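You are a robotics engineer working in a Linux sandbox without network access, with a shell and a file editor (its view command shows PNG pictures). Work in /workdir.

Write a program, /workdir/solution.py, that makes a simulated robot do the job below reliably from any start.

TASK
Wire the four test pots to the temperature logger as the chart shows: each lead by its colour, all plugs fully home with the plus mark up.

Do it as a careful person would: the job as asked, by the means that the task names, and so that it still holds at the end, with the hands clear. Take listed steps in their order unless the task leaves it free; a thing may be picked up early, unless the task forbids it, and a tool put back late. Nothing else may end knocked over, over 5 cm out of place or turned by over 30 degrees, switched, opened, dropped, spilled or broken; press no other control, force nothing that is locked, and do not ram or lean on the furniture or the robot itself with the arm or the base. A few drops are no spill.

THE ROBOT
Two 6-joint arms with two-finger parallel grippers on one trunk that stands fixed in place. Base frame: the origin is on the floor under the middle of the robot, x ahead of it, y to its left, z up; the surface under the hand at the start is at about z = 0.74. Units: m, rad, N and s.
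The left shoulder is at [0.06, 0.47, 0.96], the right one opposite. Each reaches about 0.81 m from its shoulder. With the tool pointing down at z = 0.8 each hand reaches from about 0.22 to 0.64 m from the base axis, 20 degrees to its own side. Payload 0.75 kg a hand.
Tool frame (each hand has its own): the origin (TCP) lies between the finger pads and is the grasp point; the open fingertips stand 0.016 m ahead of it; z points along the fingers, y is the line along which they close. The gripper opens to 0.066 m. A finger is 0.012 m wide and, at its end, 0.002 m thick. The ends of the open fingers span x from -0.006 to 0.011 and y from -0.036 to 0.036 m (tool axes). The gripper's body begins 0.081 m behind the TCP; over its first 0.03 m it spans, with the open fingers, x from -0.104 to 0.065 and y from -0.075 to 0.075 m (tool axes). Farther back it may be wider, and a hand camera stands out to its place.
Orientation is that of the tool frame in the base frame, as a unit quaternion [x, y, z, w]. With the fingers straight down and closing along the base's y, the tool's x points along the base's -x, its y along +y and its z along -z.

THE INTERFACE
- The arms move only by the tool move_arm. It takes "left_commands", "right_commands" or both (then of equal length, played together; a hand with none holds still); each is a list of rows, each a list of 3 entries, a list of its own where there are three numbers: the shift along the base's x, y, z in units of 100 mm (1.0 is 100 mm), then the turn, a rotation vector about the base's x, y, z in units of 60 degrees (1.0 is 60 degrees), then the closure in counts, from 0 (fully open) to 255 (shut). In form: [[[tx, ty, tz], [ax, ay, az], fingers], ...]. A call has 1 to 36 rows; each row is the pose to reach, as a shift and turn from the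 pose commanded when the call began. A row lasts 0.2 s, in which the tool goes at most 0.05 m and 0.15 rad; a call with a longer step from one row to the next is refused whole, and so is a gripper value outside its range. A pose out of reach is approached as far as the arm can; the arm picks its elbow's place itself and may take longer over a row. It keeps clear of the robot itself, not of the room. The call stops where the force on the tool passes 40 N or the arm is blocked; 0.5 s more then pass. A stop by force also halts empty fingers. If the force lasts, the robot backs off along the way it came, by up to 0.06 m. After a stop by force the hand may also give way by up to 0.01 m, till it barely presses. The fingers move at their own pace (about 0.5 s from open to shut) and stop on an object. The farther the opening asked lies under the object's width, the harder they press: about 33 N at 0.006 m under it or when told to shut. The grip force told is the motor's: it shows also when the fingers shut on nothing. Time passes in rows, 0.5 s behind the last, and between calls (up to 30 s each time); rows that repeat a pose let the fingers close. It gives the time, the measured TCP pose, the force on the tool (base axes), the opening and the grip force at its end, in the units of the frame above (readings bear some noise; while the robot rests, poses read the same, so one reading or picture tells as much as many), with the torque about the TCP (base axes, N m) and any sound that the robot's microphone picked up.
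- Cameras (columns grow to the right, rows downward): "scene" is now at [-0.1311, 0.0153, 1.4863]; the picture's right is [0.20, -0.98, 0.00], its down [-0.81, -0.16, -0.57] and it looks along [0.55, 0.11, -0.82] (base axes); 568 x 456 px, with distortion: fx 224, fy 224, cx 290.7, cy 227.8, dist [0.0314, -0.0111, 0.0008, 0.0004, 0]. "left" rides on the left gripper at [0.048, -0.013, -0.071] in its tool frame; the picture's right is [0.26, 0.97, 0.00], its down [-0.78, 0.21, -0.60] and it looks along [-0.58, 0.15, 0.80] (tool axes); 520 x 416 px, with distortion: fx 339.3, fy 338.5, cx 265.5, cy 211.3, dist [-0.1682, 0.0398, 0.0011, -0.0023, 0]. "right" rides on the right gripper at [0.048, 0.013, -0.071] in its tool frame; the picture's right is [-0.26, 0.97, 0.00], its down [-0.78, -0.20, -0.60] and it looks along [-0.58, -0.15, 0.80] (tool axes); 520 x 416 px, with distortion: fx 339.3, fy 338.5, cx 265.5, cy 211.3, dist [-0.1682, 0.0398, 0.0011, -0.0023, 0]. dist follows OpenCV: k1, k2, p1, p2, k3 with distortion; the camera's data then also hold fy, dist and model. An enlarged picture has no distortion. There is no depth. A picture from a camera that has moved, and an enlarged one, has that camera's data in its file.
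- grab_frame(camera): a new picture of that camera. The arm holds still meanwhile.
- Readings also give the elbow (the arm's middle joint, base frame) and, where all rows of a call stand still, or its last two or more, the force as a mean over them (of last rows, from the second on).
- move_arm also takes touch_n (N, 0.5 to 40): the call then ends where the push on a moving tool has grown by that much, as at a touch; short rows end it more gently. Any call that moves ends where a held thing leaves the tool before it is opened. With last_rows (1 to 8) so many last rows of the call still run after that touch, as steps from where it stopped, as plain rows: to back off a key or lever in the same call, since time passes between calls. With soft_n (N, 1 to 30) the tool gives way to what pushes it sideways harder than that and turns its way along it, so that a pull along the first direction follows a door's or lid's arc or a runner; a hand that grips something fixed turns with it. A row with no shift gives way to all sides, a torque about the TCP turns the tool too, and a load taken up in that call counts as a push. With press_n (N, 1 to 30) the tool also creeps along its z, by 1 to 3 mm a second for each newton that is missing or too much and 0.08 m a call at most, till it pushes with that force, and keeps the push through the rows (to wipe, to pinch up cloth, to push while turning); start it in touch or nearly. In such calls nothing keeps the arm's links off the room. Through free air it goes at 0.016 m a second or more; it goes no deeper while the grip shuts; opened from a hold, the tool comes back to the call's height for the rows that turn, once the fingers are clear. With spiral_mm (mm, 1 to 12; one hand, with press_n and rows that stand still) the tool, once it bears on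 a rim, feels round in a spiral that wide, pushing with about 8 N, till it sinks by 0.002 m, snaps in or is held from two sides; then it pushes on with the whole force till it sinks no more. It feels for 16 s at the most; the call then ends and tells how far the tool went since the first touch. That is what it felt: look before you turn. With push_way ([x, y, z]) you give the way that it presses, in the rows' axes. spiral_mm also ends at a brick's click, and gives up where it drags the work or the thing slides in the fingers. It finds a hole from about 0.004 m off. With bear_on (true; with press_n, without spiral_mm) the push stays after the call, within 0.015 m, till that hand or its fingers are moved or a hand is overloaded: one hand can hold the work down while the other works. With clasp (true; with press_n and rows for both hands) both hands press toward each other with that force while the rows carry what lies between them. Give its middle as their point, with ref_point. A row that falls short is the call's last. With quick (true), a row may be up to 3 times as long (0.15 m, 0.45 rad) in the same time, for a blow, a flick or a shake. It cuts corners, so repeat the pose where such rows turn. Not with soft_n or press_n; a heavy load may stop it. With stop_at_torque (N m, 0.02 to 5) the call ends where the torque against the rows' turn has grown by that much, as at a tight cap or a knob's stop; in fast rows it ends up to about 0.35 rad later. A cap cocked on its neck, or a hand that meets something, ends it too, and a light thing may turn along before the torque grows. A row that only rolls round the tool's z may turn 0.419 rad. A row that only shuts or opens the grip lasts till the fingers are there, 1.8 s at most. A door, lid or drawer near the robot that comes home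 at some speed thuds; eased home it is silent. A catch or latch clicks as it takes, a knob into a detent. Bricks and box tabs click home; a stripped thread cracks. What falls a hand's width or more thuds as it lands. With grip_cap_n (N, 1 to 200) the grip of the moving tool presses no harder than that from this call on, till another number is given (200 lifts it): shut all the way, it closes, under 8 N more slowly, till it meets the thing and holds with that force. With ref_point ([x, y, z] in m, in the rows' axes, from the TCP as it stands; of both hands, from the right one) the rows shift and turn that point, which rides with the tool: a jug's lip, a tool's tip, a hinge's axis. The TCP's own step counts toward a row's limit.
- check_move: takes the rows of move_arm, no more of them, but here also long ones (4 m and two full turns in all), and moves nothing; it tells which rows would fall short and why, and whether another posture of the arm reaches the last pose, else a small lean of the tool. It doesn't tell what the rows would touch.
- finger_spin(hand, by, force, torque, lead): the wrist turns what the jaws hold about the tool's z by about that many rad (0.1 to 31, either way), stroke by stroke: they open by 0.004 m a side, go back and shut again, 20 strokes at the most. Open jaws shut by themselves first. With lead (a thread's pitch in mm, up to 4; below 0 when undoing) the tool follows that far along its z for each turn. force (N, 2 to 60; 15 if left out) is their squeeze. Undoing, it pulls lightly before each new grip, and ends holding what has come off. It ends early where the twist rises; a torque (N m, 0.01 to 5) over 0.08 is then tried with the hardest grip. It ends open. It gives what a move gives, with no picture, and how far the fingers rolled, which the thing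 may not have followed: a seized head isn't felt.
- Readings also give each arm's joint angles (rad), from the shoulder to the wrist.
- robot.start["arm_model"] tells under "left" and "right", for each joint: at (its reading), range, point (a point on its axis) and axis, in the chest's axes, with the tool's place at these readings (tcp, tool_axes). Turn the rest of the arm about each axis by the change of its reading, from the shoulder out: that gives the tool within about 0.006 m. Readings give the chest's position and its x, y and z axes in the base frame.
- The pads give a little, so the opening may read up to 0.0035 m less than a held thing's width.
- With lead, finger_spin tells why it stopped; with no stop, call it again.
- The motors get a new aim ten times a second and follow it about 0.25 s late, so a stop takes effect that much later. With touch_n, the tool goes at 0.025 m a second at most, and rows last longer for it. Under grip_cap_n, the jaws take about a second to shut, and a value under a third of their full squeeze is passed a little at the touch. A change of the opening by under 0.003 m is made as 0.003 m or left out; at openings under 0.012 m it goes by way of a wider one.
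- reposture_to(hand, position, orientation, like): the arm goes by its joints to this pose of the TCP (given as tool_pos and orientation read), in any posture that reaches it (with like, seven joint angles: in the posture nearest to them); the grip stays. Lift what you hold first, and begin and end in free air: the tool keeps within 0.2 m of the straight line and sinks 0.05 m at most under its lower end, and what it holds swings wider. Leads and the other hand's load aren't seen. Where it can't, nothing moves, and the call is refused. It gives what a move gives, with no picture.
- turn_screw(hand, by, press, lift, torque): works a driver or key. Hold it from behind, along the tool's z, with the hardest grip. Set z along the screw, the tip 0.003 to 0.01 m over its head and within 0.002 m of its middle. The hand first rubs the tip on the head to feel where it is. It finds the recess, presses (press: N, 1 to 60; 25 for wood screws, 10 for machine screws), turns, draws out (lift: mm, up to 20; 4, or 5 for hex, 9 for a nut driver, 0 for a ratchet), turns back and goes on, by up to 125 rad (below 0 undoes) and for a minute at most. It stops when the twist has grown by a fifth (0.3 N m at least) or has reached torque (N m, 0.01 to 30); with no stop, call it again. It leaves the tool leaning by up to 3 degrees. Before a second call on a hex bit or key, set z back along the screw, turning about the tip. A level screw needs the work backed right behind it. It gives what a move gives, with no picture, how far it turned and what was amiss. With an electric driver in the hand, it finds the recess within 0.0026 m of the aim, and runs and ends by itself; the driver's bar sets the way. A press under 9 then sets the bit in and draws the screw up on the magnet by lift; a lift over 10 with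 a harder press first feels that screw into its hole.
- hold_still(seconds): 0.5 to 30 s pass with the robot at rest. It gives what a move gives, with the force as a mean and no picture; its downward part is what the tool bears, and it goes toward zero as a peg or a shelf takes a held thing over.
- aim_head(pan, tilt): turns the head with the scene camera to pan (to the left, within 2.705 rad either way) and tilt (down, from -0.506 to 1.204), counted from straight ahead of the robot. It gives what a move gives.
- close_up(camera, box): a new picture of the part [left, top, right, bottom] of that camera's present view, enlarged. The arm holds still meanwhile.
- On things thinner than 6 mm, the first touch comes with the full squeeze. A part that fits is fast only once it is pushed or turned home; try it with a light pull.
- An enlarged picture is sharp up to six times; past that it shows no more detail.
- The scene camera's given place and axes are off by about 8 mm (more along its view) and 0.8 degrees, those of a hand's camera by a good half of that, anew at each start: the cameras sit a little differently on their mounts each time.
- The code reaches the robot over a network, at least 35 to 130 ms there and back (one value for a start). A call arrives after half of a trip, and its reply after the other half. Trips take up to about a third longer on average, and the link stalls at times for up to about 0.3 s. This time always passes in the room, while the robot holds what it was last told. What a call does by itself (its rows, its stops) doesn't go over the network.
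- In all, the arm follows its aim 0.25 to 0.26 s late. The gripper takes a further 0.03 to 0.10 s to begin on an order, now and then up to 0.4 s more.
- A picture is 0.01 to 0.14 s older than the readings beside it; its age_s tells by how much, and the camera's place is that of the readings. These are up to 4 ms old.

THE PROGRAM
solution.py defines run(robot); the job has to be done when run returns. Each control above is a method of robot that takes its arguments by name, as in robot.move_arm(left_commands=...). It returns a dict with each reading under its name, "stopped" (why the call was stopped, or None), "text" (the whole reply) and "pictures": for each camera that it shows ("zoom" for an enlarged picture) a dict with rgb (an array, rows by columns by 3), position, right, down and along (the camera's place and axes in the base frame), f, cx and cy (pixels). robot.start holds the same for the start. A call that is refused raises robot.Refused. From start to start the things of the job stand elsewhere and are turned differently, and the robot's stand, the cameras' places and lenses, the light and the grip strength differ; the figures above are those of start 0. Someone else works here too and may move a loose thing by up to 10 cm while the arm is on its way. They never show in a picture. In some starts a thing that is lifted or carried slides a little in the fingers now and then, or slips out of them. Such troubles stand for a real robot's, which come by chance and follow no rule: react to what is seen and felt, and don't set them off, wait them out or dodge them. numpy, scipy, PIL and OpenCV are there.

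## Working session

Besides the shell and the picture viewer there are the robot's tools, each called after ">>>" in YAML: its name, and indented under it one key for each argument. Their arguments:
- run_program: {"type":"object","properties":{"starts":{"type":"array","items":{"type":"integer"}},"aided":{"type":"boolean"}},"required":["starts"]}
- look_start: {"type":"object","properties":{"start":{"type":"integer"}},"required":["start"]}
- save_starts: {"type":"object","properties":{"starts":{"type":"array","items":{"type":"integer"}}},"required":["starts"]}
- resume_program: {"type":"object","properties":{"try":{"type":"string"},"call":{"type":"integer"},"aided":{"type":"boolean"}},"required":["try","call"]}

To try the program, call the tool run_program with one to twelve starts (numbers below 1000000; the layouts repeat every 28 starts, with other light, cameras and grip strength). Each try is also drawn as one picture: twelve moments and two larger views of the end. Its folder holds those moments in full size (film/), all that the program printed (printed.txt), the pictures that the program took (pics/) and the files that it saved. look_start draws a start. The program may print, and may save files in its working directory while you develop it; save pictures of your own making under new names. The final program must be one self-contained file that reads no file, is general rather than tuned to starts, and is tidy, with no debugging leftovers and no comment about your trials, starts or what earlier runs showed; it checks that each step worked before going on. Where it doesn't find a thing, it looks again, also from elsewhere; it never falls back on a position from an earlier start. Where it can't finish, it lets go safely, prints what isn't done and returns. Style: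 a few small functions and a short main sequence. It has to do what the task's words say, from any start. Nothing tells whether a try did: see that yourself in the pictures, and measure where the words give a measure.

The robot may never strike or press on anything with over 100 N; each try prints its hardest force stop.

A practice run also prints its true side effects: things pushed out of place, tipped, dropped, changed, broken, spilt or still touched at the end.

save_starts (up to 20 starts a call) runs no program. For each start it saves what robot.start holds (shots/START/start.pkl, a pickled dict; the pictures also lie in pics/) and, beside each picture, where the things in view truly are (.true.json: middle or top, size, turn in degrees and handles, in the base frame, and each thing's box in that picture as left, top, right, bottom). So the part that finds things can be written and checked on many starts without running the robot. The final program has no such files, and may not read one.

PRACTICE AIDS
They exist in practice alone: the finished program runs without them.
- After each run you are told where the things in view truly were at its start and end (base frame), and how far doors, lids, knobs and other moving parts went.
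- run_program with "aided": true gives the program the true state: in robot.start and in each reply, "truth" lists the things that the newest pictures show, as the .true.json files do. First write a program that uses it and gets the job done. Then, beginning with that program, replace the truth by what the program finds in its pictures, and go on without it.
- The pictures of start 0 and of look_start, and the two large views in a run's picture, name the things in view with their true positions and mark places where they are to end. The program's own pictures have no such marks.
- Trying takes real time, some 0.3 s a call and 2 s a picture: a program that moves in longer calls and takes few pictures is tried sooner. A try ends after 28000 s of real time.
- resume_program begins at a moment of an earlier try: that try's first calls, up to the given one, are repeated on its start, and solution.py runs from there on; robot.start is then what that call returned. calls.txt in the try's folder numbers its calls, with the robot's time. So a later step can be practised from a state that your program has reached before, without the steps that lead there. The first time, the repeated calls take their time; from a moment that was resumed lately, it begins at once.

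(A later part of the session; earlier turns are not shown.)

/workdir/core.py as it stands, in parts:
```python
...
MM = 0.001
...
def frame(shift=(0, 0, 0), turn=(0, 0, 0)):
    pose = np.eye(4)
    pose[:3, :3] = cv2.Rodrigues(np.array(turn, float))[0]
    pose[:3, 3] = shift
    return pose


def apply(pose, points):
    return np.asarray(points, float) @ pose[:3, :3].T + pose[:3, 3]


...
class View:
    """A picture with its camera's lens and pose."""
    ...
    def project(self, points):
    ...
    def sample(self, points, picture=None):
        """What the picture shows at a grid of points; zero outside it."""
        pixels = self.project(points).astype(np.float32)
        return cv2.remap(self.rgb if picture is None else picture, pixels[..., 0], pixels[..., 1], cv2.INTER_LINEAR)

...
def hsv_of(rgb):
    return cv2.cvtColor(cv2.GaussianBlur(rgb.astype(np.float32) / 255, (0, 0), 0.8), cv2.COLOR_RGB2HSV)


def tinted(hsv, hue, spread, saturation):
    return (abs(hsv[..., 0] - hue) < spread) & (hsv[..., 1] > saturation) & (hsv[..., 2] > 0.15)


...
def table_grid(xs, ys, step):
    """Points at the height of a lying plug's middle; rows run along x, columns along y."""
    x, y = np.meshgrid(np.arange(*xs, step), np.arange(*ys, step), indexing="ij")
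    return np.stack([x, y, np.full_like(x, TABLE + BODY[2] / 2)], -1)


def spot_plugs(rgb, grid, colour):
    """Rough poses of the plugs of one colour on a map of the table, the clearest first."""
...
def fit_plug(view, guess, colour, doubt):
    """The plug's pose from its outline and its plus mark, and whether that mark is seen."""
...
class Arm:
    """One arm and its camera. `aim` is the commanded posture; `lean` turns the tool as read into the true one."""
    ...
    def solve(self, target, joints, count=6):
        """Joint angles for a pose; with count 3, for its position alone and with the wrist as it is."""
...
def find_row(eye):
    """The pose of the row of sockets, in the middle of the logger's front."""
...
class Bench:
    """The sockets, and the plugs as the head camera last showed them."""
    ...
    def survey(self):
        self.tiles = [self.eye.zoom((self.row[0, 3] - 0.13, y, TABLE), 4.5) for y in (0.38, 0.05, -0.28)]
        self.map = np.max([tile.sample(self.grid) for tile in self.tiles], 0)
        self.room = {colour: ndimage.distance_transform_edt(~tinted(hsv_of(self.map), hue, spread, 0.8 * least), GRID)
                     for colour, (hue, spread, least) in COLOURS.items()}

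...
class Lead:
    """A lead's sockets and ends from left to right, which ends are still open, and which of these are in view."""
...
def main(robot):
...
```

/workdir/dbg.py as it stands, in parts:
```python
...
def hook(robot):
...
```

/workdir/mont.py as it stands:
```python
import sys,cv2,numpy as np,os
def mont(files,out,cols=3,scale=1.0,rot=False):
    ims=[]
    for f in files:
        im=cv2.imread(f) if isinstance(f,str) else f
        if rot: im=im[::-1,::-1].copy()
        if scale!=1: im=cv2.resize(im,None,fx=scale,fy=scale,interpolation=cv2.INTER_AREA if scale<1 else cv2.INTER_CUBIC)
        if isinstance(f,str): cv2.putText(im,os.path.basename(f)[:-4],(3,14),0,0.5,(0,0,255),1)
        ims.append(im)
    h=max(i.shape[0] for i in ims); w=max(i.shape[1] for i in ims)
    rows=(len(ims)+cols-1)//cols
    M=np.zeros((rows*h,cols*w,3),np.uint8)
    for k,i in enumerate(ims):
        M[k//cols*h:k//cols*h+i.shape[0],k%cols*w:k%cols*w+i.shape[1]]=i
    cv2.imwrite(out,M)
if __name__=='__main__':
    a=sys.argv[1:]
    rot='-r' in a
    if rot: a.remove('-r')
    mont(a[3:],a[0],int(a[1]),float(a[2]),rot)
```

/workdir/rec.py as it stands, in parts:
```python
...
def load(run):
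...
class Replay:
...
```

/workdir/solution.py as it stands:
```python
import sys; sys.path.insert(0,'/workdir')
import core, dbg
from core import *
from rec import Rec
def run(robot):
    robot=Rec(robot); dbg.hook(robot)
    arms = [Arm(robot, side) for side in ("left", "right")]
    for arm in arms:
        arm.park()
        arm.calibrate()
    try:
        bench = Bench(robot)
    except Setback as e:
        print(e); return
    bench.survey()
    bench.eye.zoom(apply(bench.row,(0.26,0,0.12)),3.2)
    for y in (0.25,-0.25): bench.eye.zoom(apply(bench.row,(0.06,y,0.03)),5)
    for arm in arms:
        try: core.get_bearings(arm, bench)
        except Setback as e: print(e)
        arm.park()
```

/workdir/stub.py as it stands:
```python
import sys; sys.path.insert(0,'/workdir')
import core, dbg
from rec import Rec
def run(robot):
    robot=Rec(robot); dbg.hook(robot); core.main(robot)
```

```bash
cd /workdir && cp stub.py solution.py && cat > sv.py <<'E'
import rec,glob,core,numpy as np,cv2
from core import *
def run_of(st): return [p.split('/')[-1] for p in glob.glob(f'/workdir/runs/01[678]_start{st}')][0]
def zooms(st):
    L=rec.load(run_of(st))
    return [View(e[2]['pictures']['zoom']) for e in L if e[0]=='close_up' and e[1]['camera']=='scene']
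E
python3 - <<'E'
from sv import *
from mont import mont
grid=table_grid((0.13,0.56),(-0.5,0.62),1.4*MM)
for part in range(2):
    out=[]
    for st in range(part*14,part*14+14):
        Z=zooms(st)
        m=np.max([v.sample(grid) for v in Z[1:4]],0)[::-1,::-1,::-1].copy()
        cv2.putText(m,str(st),(5,25),0,0.9,(0,0,255),2); out.append(m)
    mont(out,f'v/m{part}.png',2,1)
E
grep -h bearings runs/01[678]*/log.txt | cut -c1-150
```

```text
#15 bearings left [ 5.3  1.8 -2.8] [-0. -0.  0.] lean [-0.  -1.   0.9] mount [-3.1  6.2  7.2]
#18 bearings right [12.  -9.2 -2.7] [-0.  0. -0.] lean [-2.1 -0.6  4.9] mount [0.  0.9 3.6]
#15 bearings left [-6.3  1.7 -1.4] [-0. -0. -0.] lean [-1.1 -1.6 -2.9] mount [-1.4  7.1  2.2]
#18 bearings right [-17.9   3.6  -3.6] [ 0.  0. -0.] lean [ 2.7 -1.4 -5. ] mount [ 5.4 -3.1 -1.5]
#15 bearings left [-8.9 12.3 -2.4] [0. 0. 0.] lean [-0.4 -1.5  3.6] mount [2.5 5.3 5.2]
#18 bearings right [-23.9  25.5   3. ] [ 0. -0. -0.] lean [3.  2.1 2.9] mount [ 4.9 -3.9  5.4]
#15 bearings left [ 0.9 11.4 -1.1] [ 0. -0. -0.] lean [ 1.3  0.  -1.4] mount [ 5.   1.9 -3.7]
#18 bearings right [-8.2  8.4  0.1] [ 0. -0. -0.] lean [ 1.1 -0.9  1. ] mount [1.4 2.8 1.3]
#15 bearings left [-13.2 -24.7   1.1] [ 0. -0. -0.] lean [-1.7  0.8 -2.1] mount [-0.6 -1.   0.1]
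#18 bearings right [ -2.3 -10.3   0.5] [-0.  0. -0.] lean [-0.6  0.8 -2.7] mount [ 6.2 -4.8 -0.3]
#15 bearings left [13.8 14.8 -1.8] [-0.  0. -0.] lean [ 1.4 -1.5 -0.1] mount [-6.6  3.3  8.3]
#18 bearings right [ 3.5 19.   0.8] [ 0. -0.  0.] lean [ 1.8  1.6 -0.1] mount [-1.7  0.9  5.9]
#15 bearings left [-29.  -14.5   1.6] [-0. -0. -0.] lean [-4.6  0.6 -3. ] mount [ 1.9 -0.8  3.7]
#18 bearings right [-19.3   7.9  -3.6] [ 0. -0. -0.] lean [ 1.6 -1.3 -4. ] mount [ 0.3 -6.  -4.4]
#15 bearings left [-12.   -6.5  -3. ] [ 0.  0. -0.] lean [-4.4  0.  -3.6] mount [ 8.1  2.2 -0.8]
#18 bearings right [-4.3 17.1  1.4] [ 0.  0. -0.] lean [1.  0.5 1.7] mount [-0.7 -1.2  3.3]
#15 get_bearings FAILED the socket's holes are not in view
#18 bearings right [ -1.  -15.3  -1.6] [-0.  0.  0.] lean [-1.9 -0.5  3.4] mount [-3.9  1.   2.4]
#15 bearings left [-7.2  5.   2.1] [ 0. -0.  0.] lean [ 1.2  0.4 -1.9] mount [-7.2  1.5 -5.1]
#18 bearings right [ -6.7 -14.1  -9.4] [ 0. -0.  0.] lean [-1.3 -4.4 -3.2] mount [-5.3  1.   0.7]
#15 bearings left [-1.4  7.3 -4.2] [-0. -0.  0.] lean [-0.7 -0.9  3.4] mount [4.  5.4 1.6]
#18 bearings right [-4.2  1.1 -3. ] [ 0. -0.  0.] lean [ 0.8 -1.9  0.4] mount [ 3.4 -2.8 -1.3]
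#15 bearings left [-9.1  2.1 -4.2] [0. 0. 0.] lean [-1.2 -1.3  1. ] mount [ 4.7  1.7 -3. ]
#18 bearings right [-8.5 -2.5 -4.5] [ 0. -0. -0.] lean [ 1.7 -1.9  0.8] mount [-2.8  0.7  3.3]
#15 bearings left [-0.   1.2 -0.1] [-0.  0.  0.] lean [ 0.3  1.9 -4.3] mount [10.8 -1.4 -7.4]
#18 bearings right [-13.4   6.6  -0.4] [-0. -0.  0.] lean [ 0.5 -0.6 -1.5] mount [ 0.2 -0.1  3.4]
#15 bearings left [-4.8  1.4 -3.8] [-0. -0.  0.] lean [ 1.4 -0.7 -1.1] mount [-2.1  0.6 -0.5]
#18 bearings right [-15.5   2.    0.1] [ 0. -0. -0.] lean [1.4 0.9 0.1] mount [-2.3 -1.4  1.5]
#15 bearings left [16.1 16.6 -4.2] [-0. -0.  0.] lean [ 2.8 -1.4  1. ] mount [ 5.8  0.  -3.4]
#18 bearings right [-5.  12.4  2.9] [ 0. -0. -0.] lean [ 2.   0.6 -0.7] mount [-4.1  0.9 -2.7]
#15 bearings left [-11.3   5.3  -3.2] [ 0.  0. -0.] lean [-0.9 -1.  -3.5] mount [-0.6 -3.4  5.3]
#18 bearings right [-15.3   3.5  -3.1] [ 0.  0. -0.] lean [ 0.4 -1.5 -4.8] mount [ 0.2  4.4 -1.6]
#15 bearings left [-11.1   6.9  -3.1] [-0. -0. -0.] lean [ 0.2 -2.  -0.1] mount [  7.9  -6.7 -10.3]
#18 bearings right [-3.  -7.9 -3.2] [ 0. -0. -0.] lean [-2.  -0.8  1. ] mount [-2.9 -1.8  8.2]
#15 bearings left [-1.3 -2.6 -2.1] [-0. -0. -0.] lean [-0.9  0.2  0.7] mount [ 2.  -6.7 -2. ]
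#18 bearings right [ 4.7 -0.7 -4.7] [-0. -0. -0.] lean [ 0.2 -2.7 -0.9] mount [ 3.1  1.8 -1.8]
#15 bearings left [18.4 20.4 -2.6] [-0.  0.  0.] lean [ 3.  -1.9  2.7] mount [1.8 3.  2.9]
#18 bearings right [-3.6 11.3 -0. ] [-0.  0.  0.] lean [ 2.4 -0.2  0.2] mount [-1.  -1.1  3.6]
#15 bearings left [-0.1 -8.2  0.6] [-0.  0.  0.] lean [-2.1 -0.2 -0.2] mount [-1.9 -2.2  1.5]
#18 bearings right [ 4.1 11.3 -4.1] [-0. -0.  0.] lean [ 2.2 -0.4 -4.4] mount [-2.8  4.8  8.1]
#15 bearings left [-2.3 16.1 -3.5] [ 0.  0. -0.] lean [ 2.7 -1.2  2.5] mount [ 0.7 -0.5  8.2]
#18 bearings right [-24.4  15.6  -1.9] [-0.  0. -0.] lean [2.8 1.1 3.8] mount [ 4.3 -2.1 -2.7]
#15 bearings left [ 4.8 21.8 -7.5] [0. 0. 0.] lean [ 2.2 -3.4  5.4] mount [0.3 0.3 0.9]
#18 bearings right [-4.  -5.6 -4.9] [ 0.  0. -0.] lean [-0.8 -1.6 -1.6] mount [ 3.   1.  -3.6]
#15 bearings left [-21.3  -2.5   1.9] [ 0.  0. -0.] lean [-1.6  0.9 -1.9] mount [ 4.7  1.5 -1.7]
#18 bearings right [-6.4 -0.4 -2.3] [ 0. -0. -0.] lean [-2.1 -0.7  4.7] mount [ 3.2  4.3 -9.6]
#15 bearings left [19.1 15.6 -1.7] [-0.  0. -0.] lean [ 2.  -0.2  2.1] mount [ 1.9 -2.2  4.7]
#18 bearings right [19.1 -3.9 -2.9] [ 0. -0. -0.] lean [-1.4 -2.6 -3.3] mount [-1.6 -0.9  2.5]
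#15 bearings left [39.6 20.9 -5.1] [-0.  0.  0.] lean [ 4.6 -1.8  5.9] mount [ 3.1 -1.3 -0.1]
#18 bearings right [16.8 10.7  9.7] [-0.  0.  0.] lean [ 2.3  1.8 -0.2] mount [-0.8  5.2 -1.2]
#15 bearings left [-19.5  -7.1  -1.4] [ 0.  0. -0.] lean [-0.2 -1.6 -1.1] mount [-0.9 -1.9  0.4]
#18 bearings right [-11.2 -16.9  -1.5] [-0. -0.  0.] lean [-1.2 -0.8 -3.1] mount [-1.7  2.9 -1.7]
#15 bearings left [-23.9  17.5  -1.6] [-0. -0. -0.] lean [ 0.5 -1.8  3.4] mount [-8.4 -3.2  1.5]
#18 bearings right [-33.9  10.9  -4.5] [ 0. -0. -0.] lean [ 2.7 -2.6 -4.7] mount [ 1.1 -1.  -4. ]
#15 bearings left [-20.3  -6.2   0.1] [-0. -0. -0.] lean [-0.7 -0.9  1.6] mount [ 2.7 -1.9 -5.3]
#18 bearings right [-9.5 -3.3 -2.1] [ 0. -0. -0.] lean [ 0.7 -0.9  6.2] mount [-0.4 -2.   2. ]
```

View /workdir/v/m0.png

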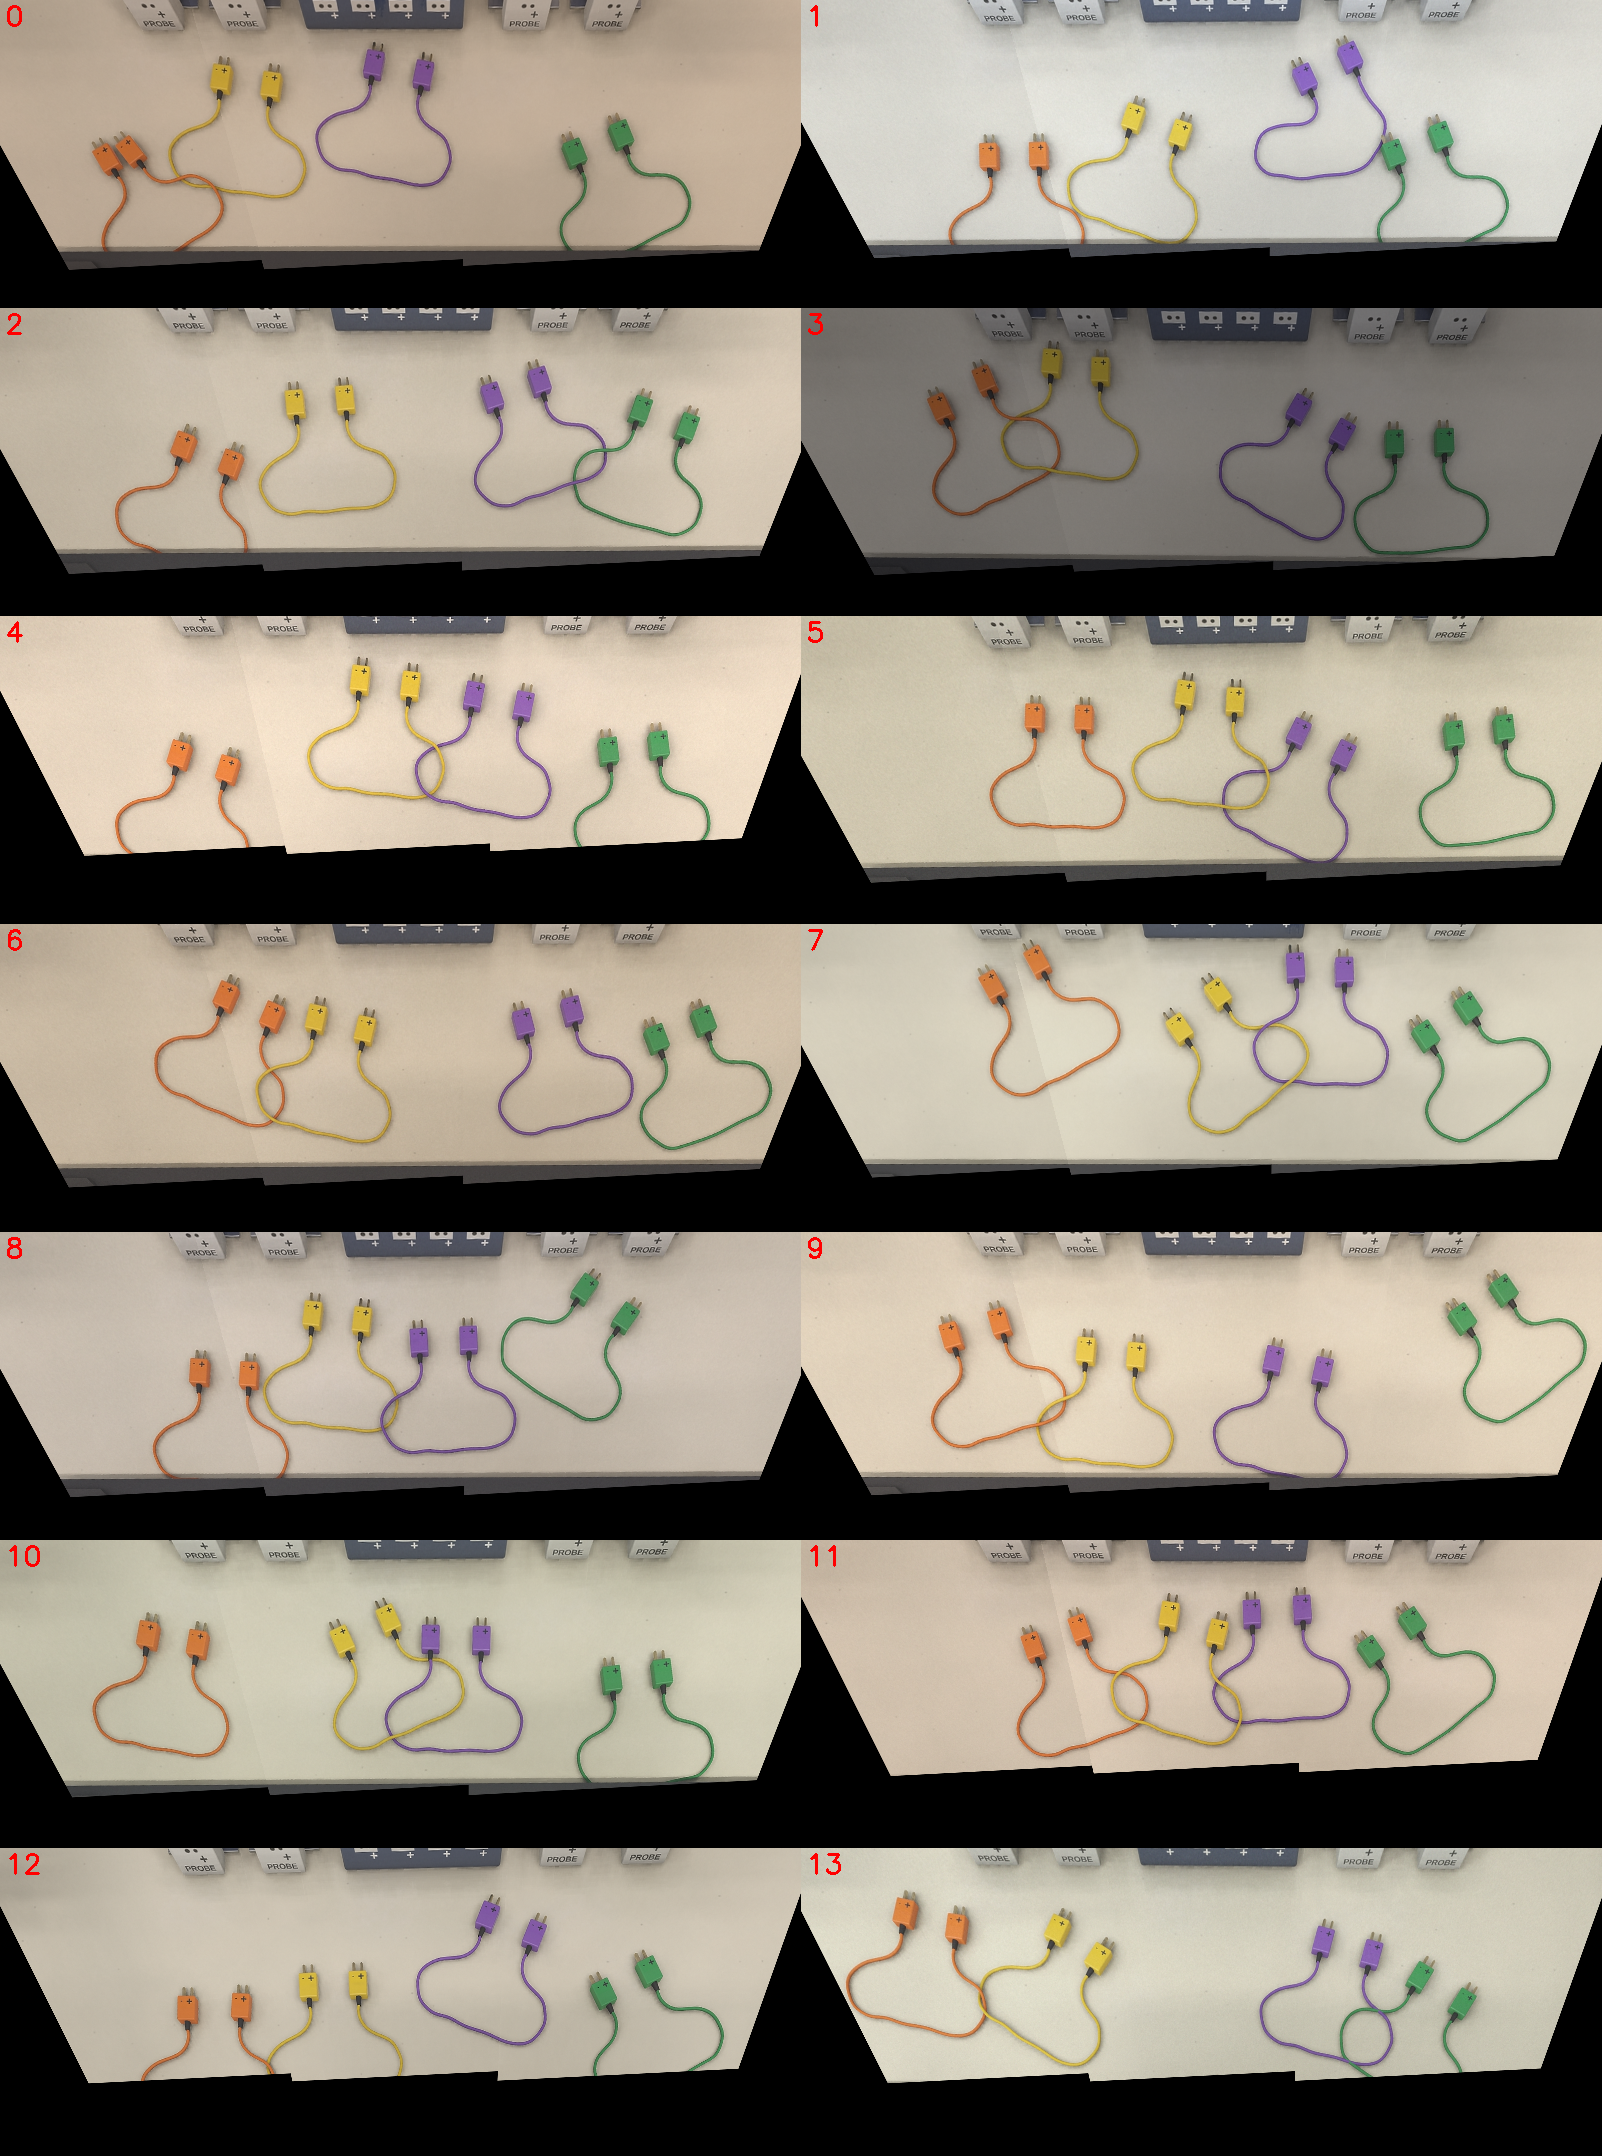

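View /workdir/v/m1.png

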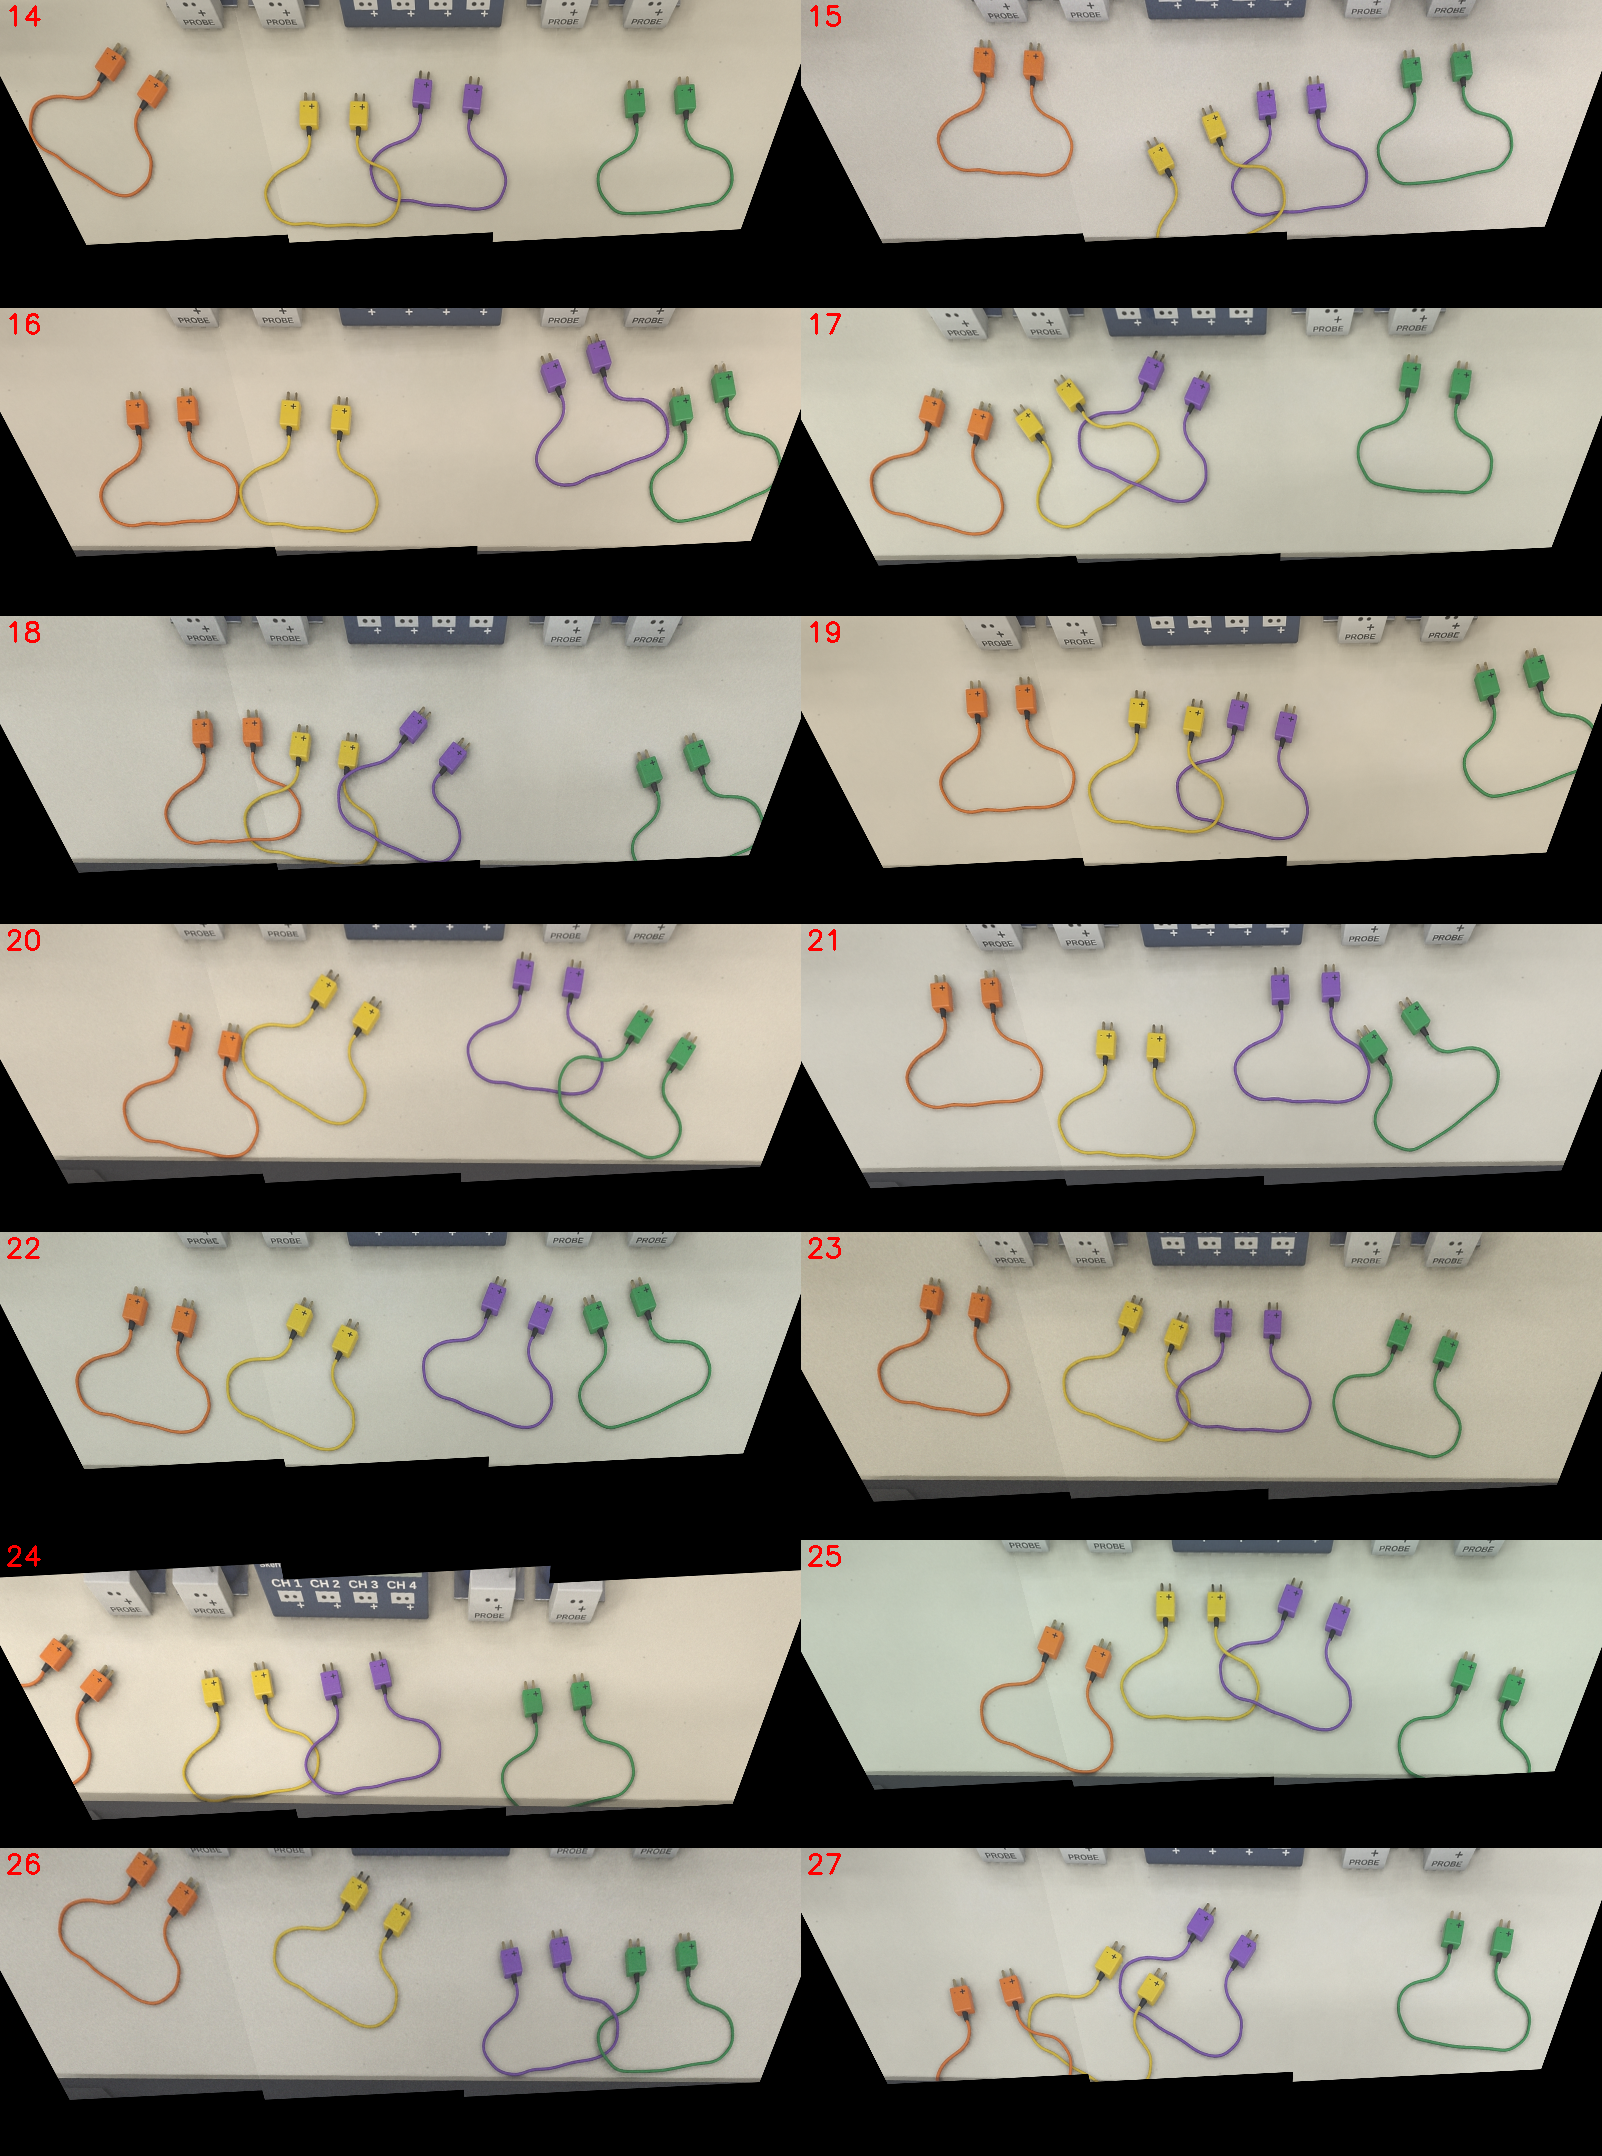

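```bash
cd /workdir && cat > t14.py <<'E'
from sv import *
from scipy.spatial import cKDTree
# rest shape from clean leads
grid=table_grid((0.15,0.56),(-0.5,0.62),1*MM); grid[...,2]=TABLE+0.002
g2=table_grid((0.18,0.53),(-0.55,0.65),GRID)
res=[]
for st,col in ((21,'yellow'),(21,'orange'),(22,'yellow'),(22,'purple'),(2,'yellow'),(0,'purple'),(5,'green'),(14,'green'),(26,'yellow')):
    Z=zooms(st)[1:4]
    m=np.max([v.sample(grid) for v in Z],0); m2=np.max([v.sample(g2) for v in Z],0)
    ps=sorted(spot_plugs(m2,g2,col)[:2],key=lambda p:-p[1,3])
    ps=[fit_plug(min(Z,key=lambda view: norm(view.project(p[:3, 3]) / view.rgb.shape[1::-1] - 0.5)),p,col,(3,3,0.1,0.1,0.1,6))[0] for p in ps]
    h,s,l=COLOURS[col]; pts=grid[tinted(hsv_of(m),h,s,l*0.8)][:,:2]
    pts=pts[np.min([norm(pts-apply(p,MIDDLE)[:2],axis=1) for p in ps],0)>0.028]
    tree=cKDTree(pts); p=apply(ps[0],(-0.048,0,0))[:2]; d=-ps[0][:2,0]; path=[p]; end=apply(ps[1],(-0.048,0,0))[:2]
    for k in range(120):
        q=p+d*0.005; I=tree.query_ball_point(q,0.005)
        if not I: break
        c=pts[I].mean(0); n=np.array([-d[1],d[0]]); q=q+n*((c-q)@n); d=(q-p)/norm(q-p); p=p+d*0.005; path.append(p)
        if norm(p-end)<0.004: break
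    path=np.array(path+[end]); s=np.r_[0,np.cumsum(norm(np.diff(path,axis=0),axis=1))]
    N=18; P=np.stack([np.interp(np.linspace(0,s[-1],N+1),s,path[:,i]) for i in (0,1)],-1); D=np.diff(P,axis=0)
    th=np.unwrap(np.arctan2(-D[:,1],-D[:,0]))-(yaw(ps[0])+yaw(ps[1]))/2
    print(st,col,round(s[-1],3),(th/DEG).round(0)); res.append(th)
print((np.median(res,0)/DEG).round(0))
E
python3 t14.py
```

```text
21 yellow 0.452 [-16. -55. -59. -31.  13.  43.  78.  91.  86.  93.  87. 104. 139. 174.
 208. 240. 232. 192.]
21 orange 0.453 [-18. -55. -58. -30.  15.  45.  80.  90.  87.  92.  88. 105. 143. 178.
 211. 243. 228. 188.]
22 yellow 0.453 [-17. -55. -58. -30.  15.  44.  79.  90.  86.  92.  87. 104. 142. 176.
 210. 241. 231. 190.]
22 purple 0.452 [-16. -55. -58. -32.  13.  42.  77.  90.  86.  92.  87. 103. 139. 174.
 207. 240. 232. 193.]
2 yellow 0.452 [-16. -56. -59. -31.  14.  43.  78.  90.  86.  92.  87. 103. 140. 175.
 209. 241. 231. 191.]
0 purple 0.452 [-18. -56. -59. -31.  14.  43.  79.  89.  86.  92.  87. 103. 140. 175.
 209. 240. 230. 191.]
5 green 0.448 [-11. -54. -62. -25.  12.  37.  75.  88.  91.  97.  96. 101. 135. 172.
 206. 242. 238. 198.]
14 green 0.451 [-12. -55. -62. -24.  13.  38.  76.  87.  91.  97.  95. 101. 138. 174.
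 209. 243. 235. 196.]
26 yellow 0.454 [-15. -54. -58. -30.  14.  43.  78.  91.  86.  92.  87. 104. 141. 176.
 209. 241. 233. 192.]
[-16. -55. -59. -30.  14.  43.  78.  90.  86.  92.  87. 103. 140. 175.
 209. 241. 232. 192.]
```

```bash
cd /workdir && cat > t15.py <<'E'
from sv import *
import sys
from mont import mont
HALF=np.array([-14,-54,-60,-30,10,40,76,89,89])*DEG
REST=np.r_[HALF,np.pi-HALF[::-1]]
def lie_of(left,right,soft=1):
    start,end=(apply(p,(-0.048,0,0))[:2] for p in (left,right))
    t=(np.arange(len(REST))+0.5)/len(REST); link=LEAD/len(REST)
    give=np.minimum.outer(t,t)-np.outer(t,t)
    rest=soft*REST+(1-soft)*np.pi*t+yaw(left)+t*(yaw(right)-yaw(left)); ang=rest
    for _ in range(12):
        steps=-link*np.array([np.cos(ang),np.sin(ang)]); J=np.array([-steps[1],steps[0]])
        ang=(ang+rest+give@J.T@np.linalg.solve(J@give@J.T,end-start-steps.sum(1)+J@(ang-rest)))/2
    return start+np.cumsum(np.c_[[0,0],steps],1).T
chart = {"yellow": ("pot 1", "CH 3"), "green": ("pot 2", "CH 1"), "orange": ("pot 3", "CH 4"), "purple": ("pot 4", "CH 2")}
out=[]
for run in sys.argv[1:]:
    L=rec.load(run); Z=[View(e[2]['pictures']['zoom']) for e in L if e[0]=='close_up' and e[1]['camera']=='scene']
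    class Eye:
        def look(s): return View([e for e in L if e[0]=='grab_frame' and e[1]['camera']=='scene'][0][2]['pictures']['scene'])
        def zoom(s,*a): return Z.pop(0)
    b=Bench.__new__(Bench); b.eye=Eye(); b.row=find_row(b.eye); b.sockets={n:b.row@frame((0,y,0)) for n,y in ROW.items()}; b.grid=table_grid((0.18,b.row[0,3]-0.006),(-0.55,0.65),GRID)
    k=0
    while len(Z)>=3:
        b.survey(); k+=1
        if k%2: continue
        g=table_grid((0.2,0.58),(-0.5,0.62),1.6*MM); im=np.max([t.sample(g) for t in b.tiles],0)[::-1,::-1,::-1].copy()
        for c,n in chart.items():
            l=Lead(b,c,n)
            for p in lie_of(*l.ends): cv2.circle(im,(int((0.62-p[1])/0.0016),int((0.58-p[0])/0.0016)),2,(0,0,255),-1)
        out.append(im)
mont(out,'v/m.png',2,1)
E
python3 t15.py 014_start4 014_start3
```

```text
(no output)
```

View /workdir/v/m.png

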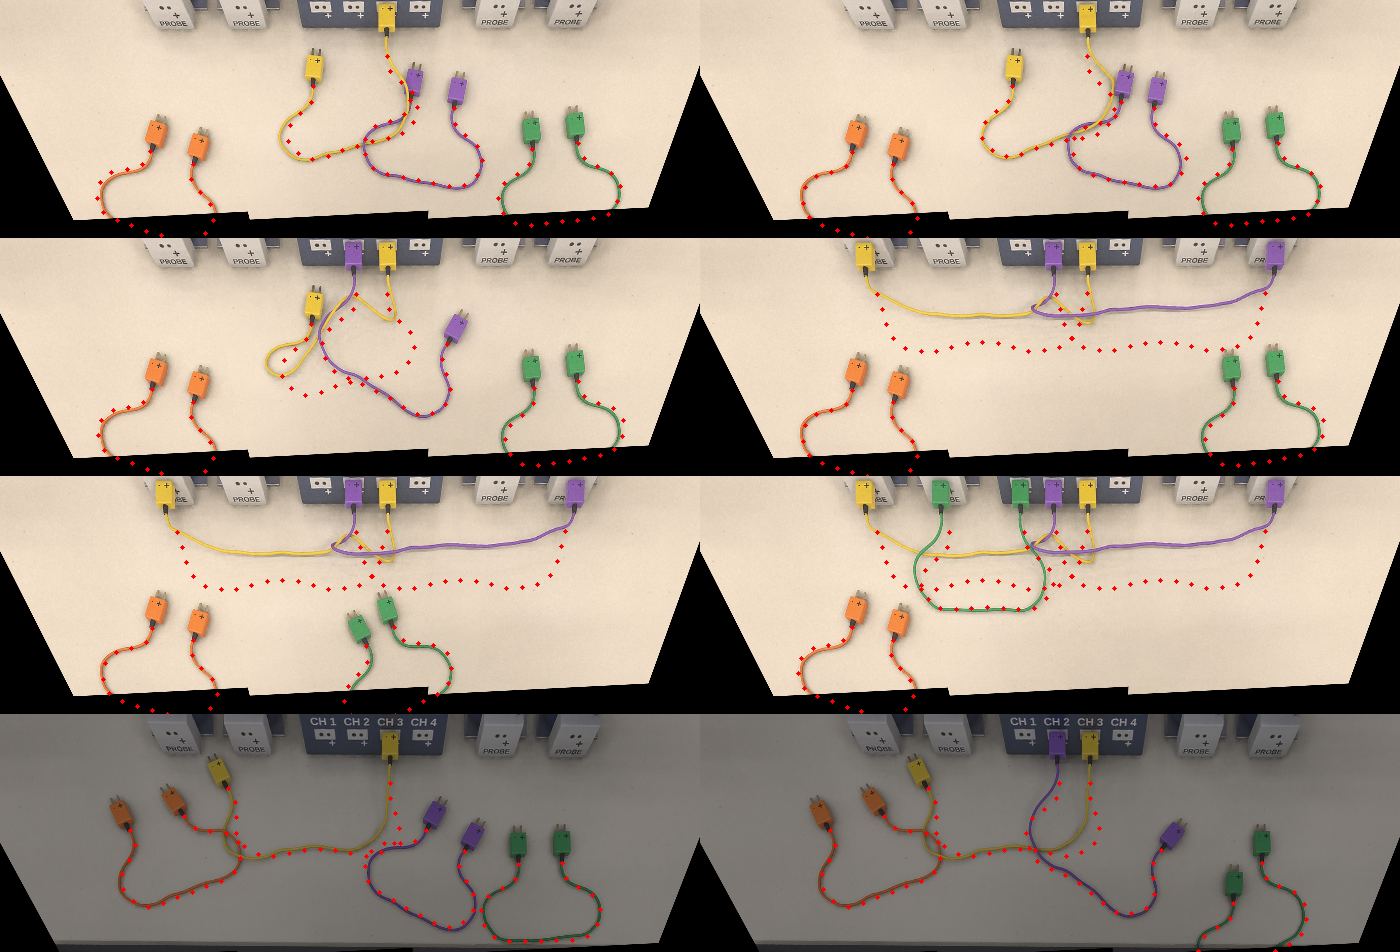

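```bash
cd /workdir && grep -hE "line_up (CH|pot)|entered|press_home FAILED|snap" runs/01[234]*/log.txt | cut -c1-150; cp runs/016_start6/ov/015sockfail.jpg v/a.jpg; python3 mont.py v/m.png 2 1 runs/016_start6/ov/015sockfail.jpg runs/016_start6/ov/018sock.jpg
```

```text
#27  line_up pot 1 q [2.34, -0.95, 0.22]
#38   entered [-9.   0.2 -2.3] [-0.1  0.3 -0.1] [-10.1   3.4   1.8] held [-2.4  0.3 -1.9] [-0.6 -0.1 -1.6] q [2.01, -0.49, 0.27]
#50    push [ 4.8  2.2 -0.7] [ 0.2 -1.1 -0.4] [-24.3  -1.7  -3.2] snap
#69  line_up pot 4 q [2.16, -0.51, 0.36]
#80   entered [-9.2 -0.6 -1.4] [-0.   0.1 -0.1] [-9.9 -3.5  0.7] held [ 0.   0.3 -0.9] [-0.2 -0.5  1.6] q [1.89, -0.46, 0.41]
#89    push [ 2.8 -1.4 -0.4] [-0.1 -0.9  0.3] [-19.7   1.5  -5. ] snap
#108  line_up CH 3 q [1.35, -1.13, 0.85]
#27  line_up CH 3 q [1.28, -0.76, 0.87]
#40   entered [-13.7  -1.7  -0.4] [-0.   0.4  0.1] [-13.7  14.2   5.1] held [ 0.5  0.3 -0.1] [0.4 0.2 0.3] q [0.94, -0.64, 0.93]
#47    push [0.3 0.9 1.2] [-0.1 -0.7 -0.9] [-26.6   1.   -2.9] snap
#27  line_up CH 3 q [1.31, -0.77, 0.78]
#40   entered [-10.    0.8  -0.3] [ 0.3 -0.1  0.2] [-10.5  13.5   2.2] held [-1.4  1.1 -0.1] [-0.3 -0.6  2.1] q [1.01, -0.69, 0.82]
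#48 press_home FAILED the left arm was stopped: stopped in row 4 (left hand): the arm was blocked; the commanded pose is now the measured one
#27  line_up CH 3 q [1.27, -0.71, 0.86]
#37   entered [-13.1  -1.3  -0. ] [0.2 0.6 0.8] [-18.1  18.6   7.1] held [1.  0.7 0.7] [ 0.1 -1.1  1.4] q [0.92, -0.59, 0.94]
#39 press_home FAILED the pins missed the holes
#42  line_up CH 3 q [1.26, -0.7, 0.88]
#52   entered [-12.5  -0.8  -0.5] [-0.1  0.1  0. ] [-14.8  13.7   5.4] held [0.7 0.5 2.1] [-0.4 -5.   0.7] q [0.86, -0.5, 0.99]
#57 press_home FAILED the left arm was stopped: stopped in row 2 (left hand): the force on the tool passed its limit at 40 N (the readings are from af
#64  line_up CH 3 q [1.22, -0.59, 0.91]
#74   entered [-10.7  -0.6   0.3] [0.1 0.3 0.8] [-18.4  21.1   5. ] held [0.2 0.3 3.3] [-0.4 -8.3  0.3] q [0.72, -0.41, 1.1]
#78    push 13.9 [-1.   0.3 -0.2] [-0.6 -0.1  0.1] [-9.  -8.6 -1.3] snap
#97  line_up CH 2 q [1.51, -0.75, 0.76]
#107   entered [-10.4  -0.3   0.1] [0.  0.2 0.2] [-13.5  13.7   4.5] held [-2.   0.3 -1. ] [ 0.5  0.7 -0.1] q [1.21, -0.63, 0.79]
#111    push 14.0 [ 0.2  0.4 -0. ] [-0.1 -0.2 -0.2] [-21.7   6.8   1.9] snap
#150  line_up pot 4 q [2.24, -0.96, 0.3]
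#160   entered [-12.8   0.1  -1.8] [-0.   0.6 -0.4] [-19.6  -7.5   8.4] held [ 1.1 -0.5 -1. ] [ 0.3  0.9 -0.6] q [1.93, -0.7, 0.35]
#166    push 21.0 [ 0.2 -1.1  0.5] [ 0.1 -0.1  0.1] [-20.2   3.6  -1.1] snap
#27  line_up CH 3 q [1.29, -0.79, 0.82]
#30  line_up CH 3 q [1.28, -0.79, 0.82]
#40   entered [-10.  -0.  -0.] [0.1 0.2 0.2] [-13.1  17.6   3.9] held [-1.2  0.5 -0.6] [-0.4  0.2  0. ] q [0.97, -0.69, 0.86]
#44    push 14.0 [1.3 1.5 0. ] [-0.  -0.  -0.2] [-16.2  -0.7   0.5] snap
#95  line_up CH 2 q [1.56, -0.95, 0.73]
#98  line_up CH 2 q [1.56, -0.93, 0.72]
#101  line_up CH 2 q [1.56, -0.94, 0.71]
#125  line_up CH 2 q [1.51, -0.84, 0.74]
#135   entered [-10.8  -0.1  -0.5] [0.3 0.1 0.2] [-13.   14.2   4.2] held [-1.7  0.6 -2.7] [ 0.1  0.4 -0.1] q [1.26, -0.69, 0.71]
#140    push 17.5 [1.8 1.9 0. ] [ 0.3 -0.1  0.2] [-30.2   8.9   5.4] snap
#159  line_up pot 1 q [2.39, -1.35, 0.16]
#169   entered [-9.3  0.5 -0.8] [ 0.3 -0.  -0. ] [-10.8   3.5   3.9] held [-0.6  0.7 -0.5] [0.9 0.6 0.6] q [2.05, -0.54, 0.19]
#174    push 17.5 [1.8 1.7 0. ] [ 0.2 -0.4 -0.1] [-16.3   1.2   1.4] snap
#193  line_up pot 4 q [2.19, -0.61, 0.34]
#203   entered [-10.8   0.4  -0.1] [ 0.1  0.2 -0.6] [-11.2  -3.1   5.5] held [-0.7 -0.1 -1. ] [-0.2  0.8  0. ] q [1.91, -0.57, 0.36]
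#207    push 14.0 [-1.  -0.9  0.1] [-0.2 -0.3 -0.1] [-15.   -0.7   1.8] snap
#266  line_up pot 2 q [2.07, -0.52, 0.4]
#276   entered [-9.8  0.3 -0.4] [0.1 0.2 0.1] [-12.6   7.    4.4] held [ 2.2  0.7 -1.2] [-0.1  0.6  0.2] q [1.77, -0.42, 0.47]
#281    push 17.5 [ 1.4  1.6 -0.2] [ 0.2  0.  -0.3] [-22.2   1.1   1. ] snap
#300  line_up CH 1 q [1.64, -0.72, 0.72]
#310   entered [-10.2  -0.   -0.2] [0.1 0.2 0.4] [-11.8  11.4   3.7] held [-3.3  0.6 -1.7] [ 0.   1.  -0.1] q [1.4, -0.55, 0.65]
#315    push 17.5 [ 1.3  1.6 -0.1] [ 0.  -0.2  0. ] [-27.3   6.6   3. ] snap
```

View /workdir/v/m.png

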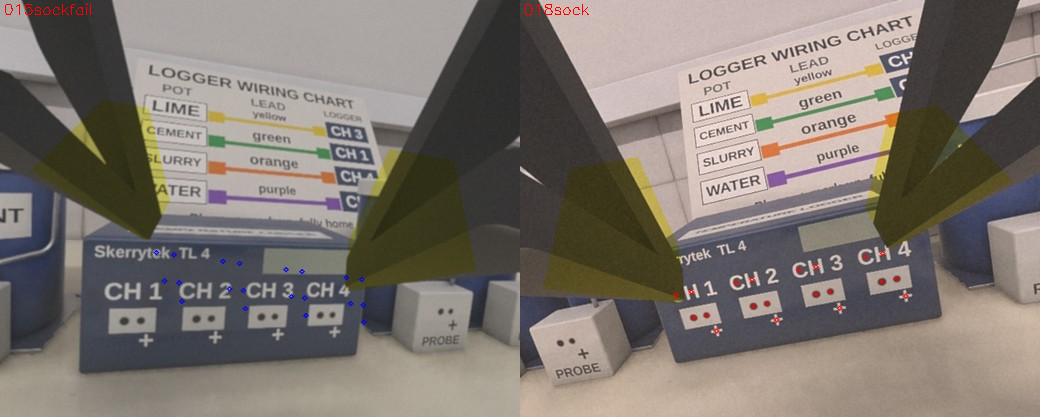

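```bash
cd /workdir && cat > t16.py <<'E'
import core,dbg,rec,sys,os,numpy as np,cv2
from core import *
from mont import mont
os.makedirs('/tmp/w',exist_ok=True); os.chdir('/tmp/w')
out=[]
class Stop(BaseException): pass
for run,calls in (('014_start4',(96,194)),('014_start3',(28,151))):
    R=rec.Replay(run); dbg.hook(R)
    z0=core.Arm.zoom
    def zoom(s,p,t):
        v=z0(s,p,t)
        if R.n in calls:
            im=v.rgb.copy()
            for side in (1,-1):
                for x0,x1,y1,col in ((-0.006,-0.006,0,(255,0,0)),(-0.006,-0.009,0,(0,255,0)),(-0.006,-0.012,0,(0,0,255)),(0.011,0.017,0.015,(255,0,255)),(0.011,0.011,0,(255,255,0))):
                    a,b=v.project(apply(s.pose,[(x0,side*(s.gap/2+(0.003 if y1 else 0)),0.016),(x1,side*(s.gap/2+y1),-0.02)]))
                    cv2.line(im,dbg.P(a),dbg.P(b),col,1,cv2.LINE_AA,4)
            im=cv2.convertScaleAbs(im,alpha=1.5)
            out.append(im[::-1,::-1,::-1].copy())
            if R.n==calls[-1]: raise Stop
        return v
    core.Arm.zoom=zoom
    lg=core.let_go
    try: core.main(R)
    except BaseException as e: print(repr(e)[:100])
    core.Arm.zoom=z0
mont(out,'/workdir/v/m.png',2,1.3)
E
python3 t16.py
```

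```text
CH 3: the socket's holes are not in view
purple lead: the purple plug doesn't show its plus mark
purple lead: the fingers did not close on the purple plug's sides
CH 2: the socket's holes are not in view
CH 2: the socket's holes are not in view
CH 2: the socket's holes are not in view
purple lead: the purple plug did not go into CH 2
SystemExit('diverged at 196: move_arm for close_up')
CH 3: the pins missed the holes
CH 3: the left arm was stopped: stopped in row 2 (left hand): the force on the tool passed its limit at 40 N (the readings are from after the stop); the commanded pose is now the measured one
SystemExit('diverged at 153: move_arm for close_up')
```

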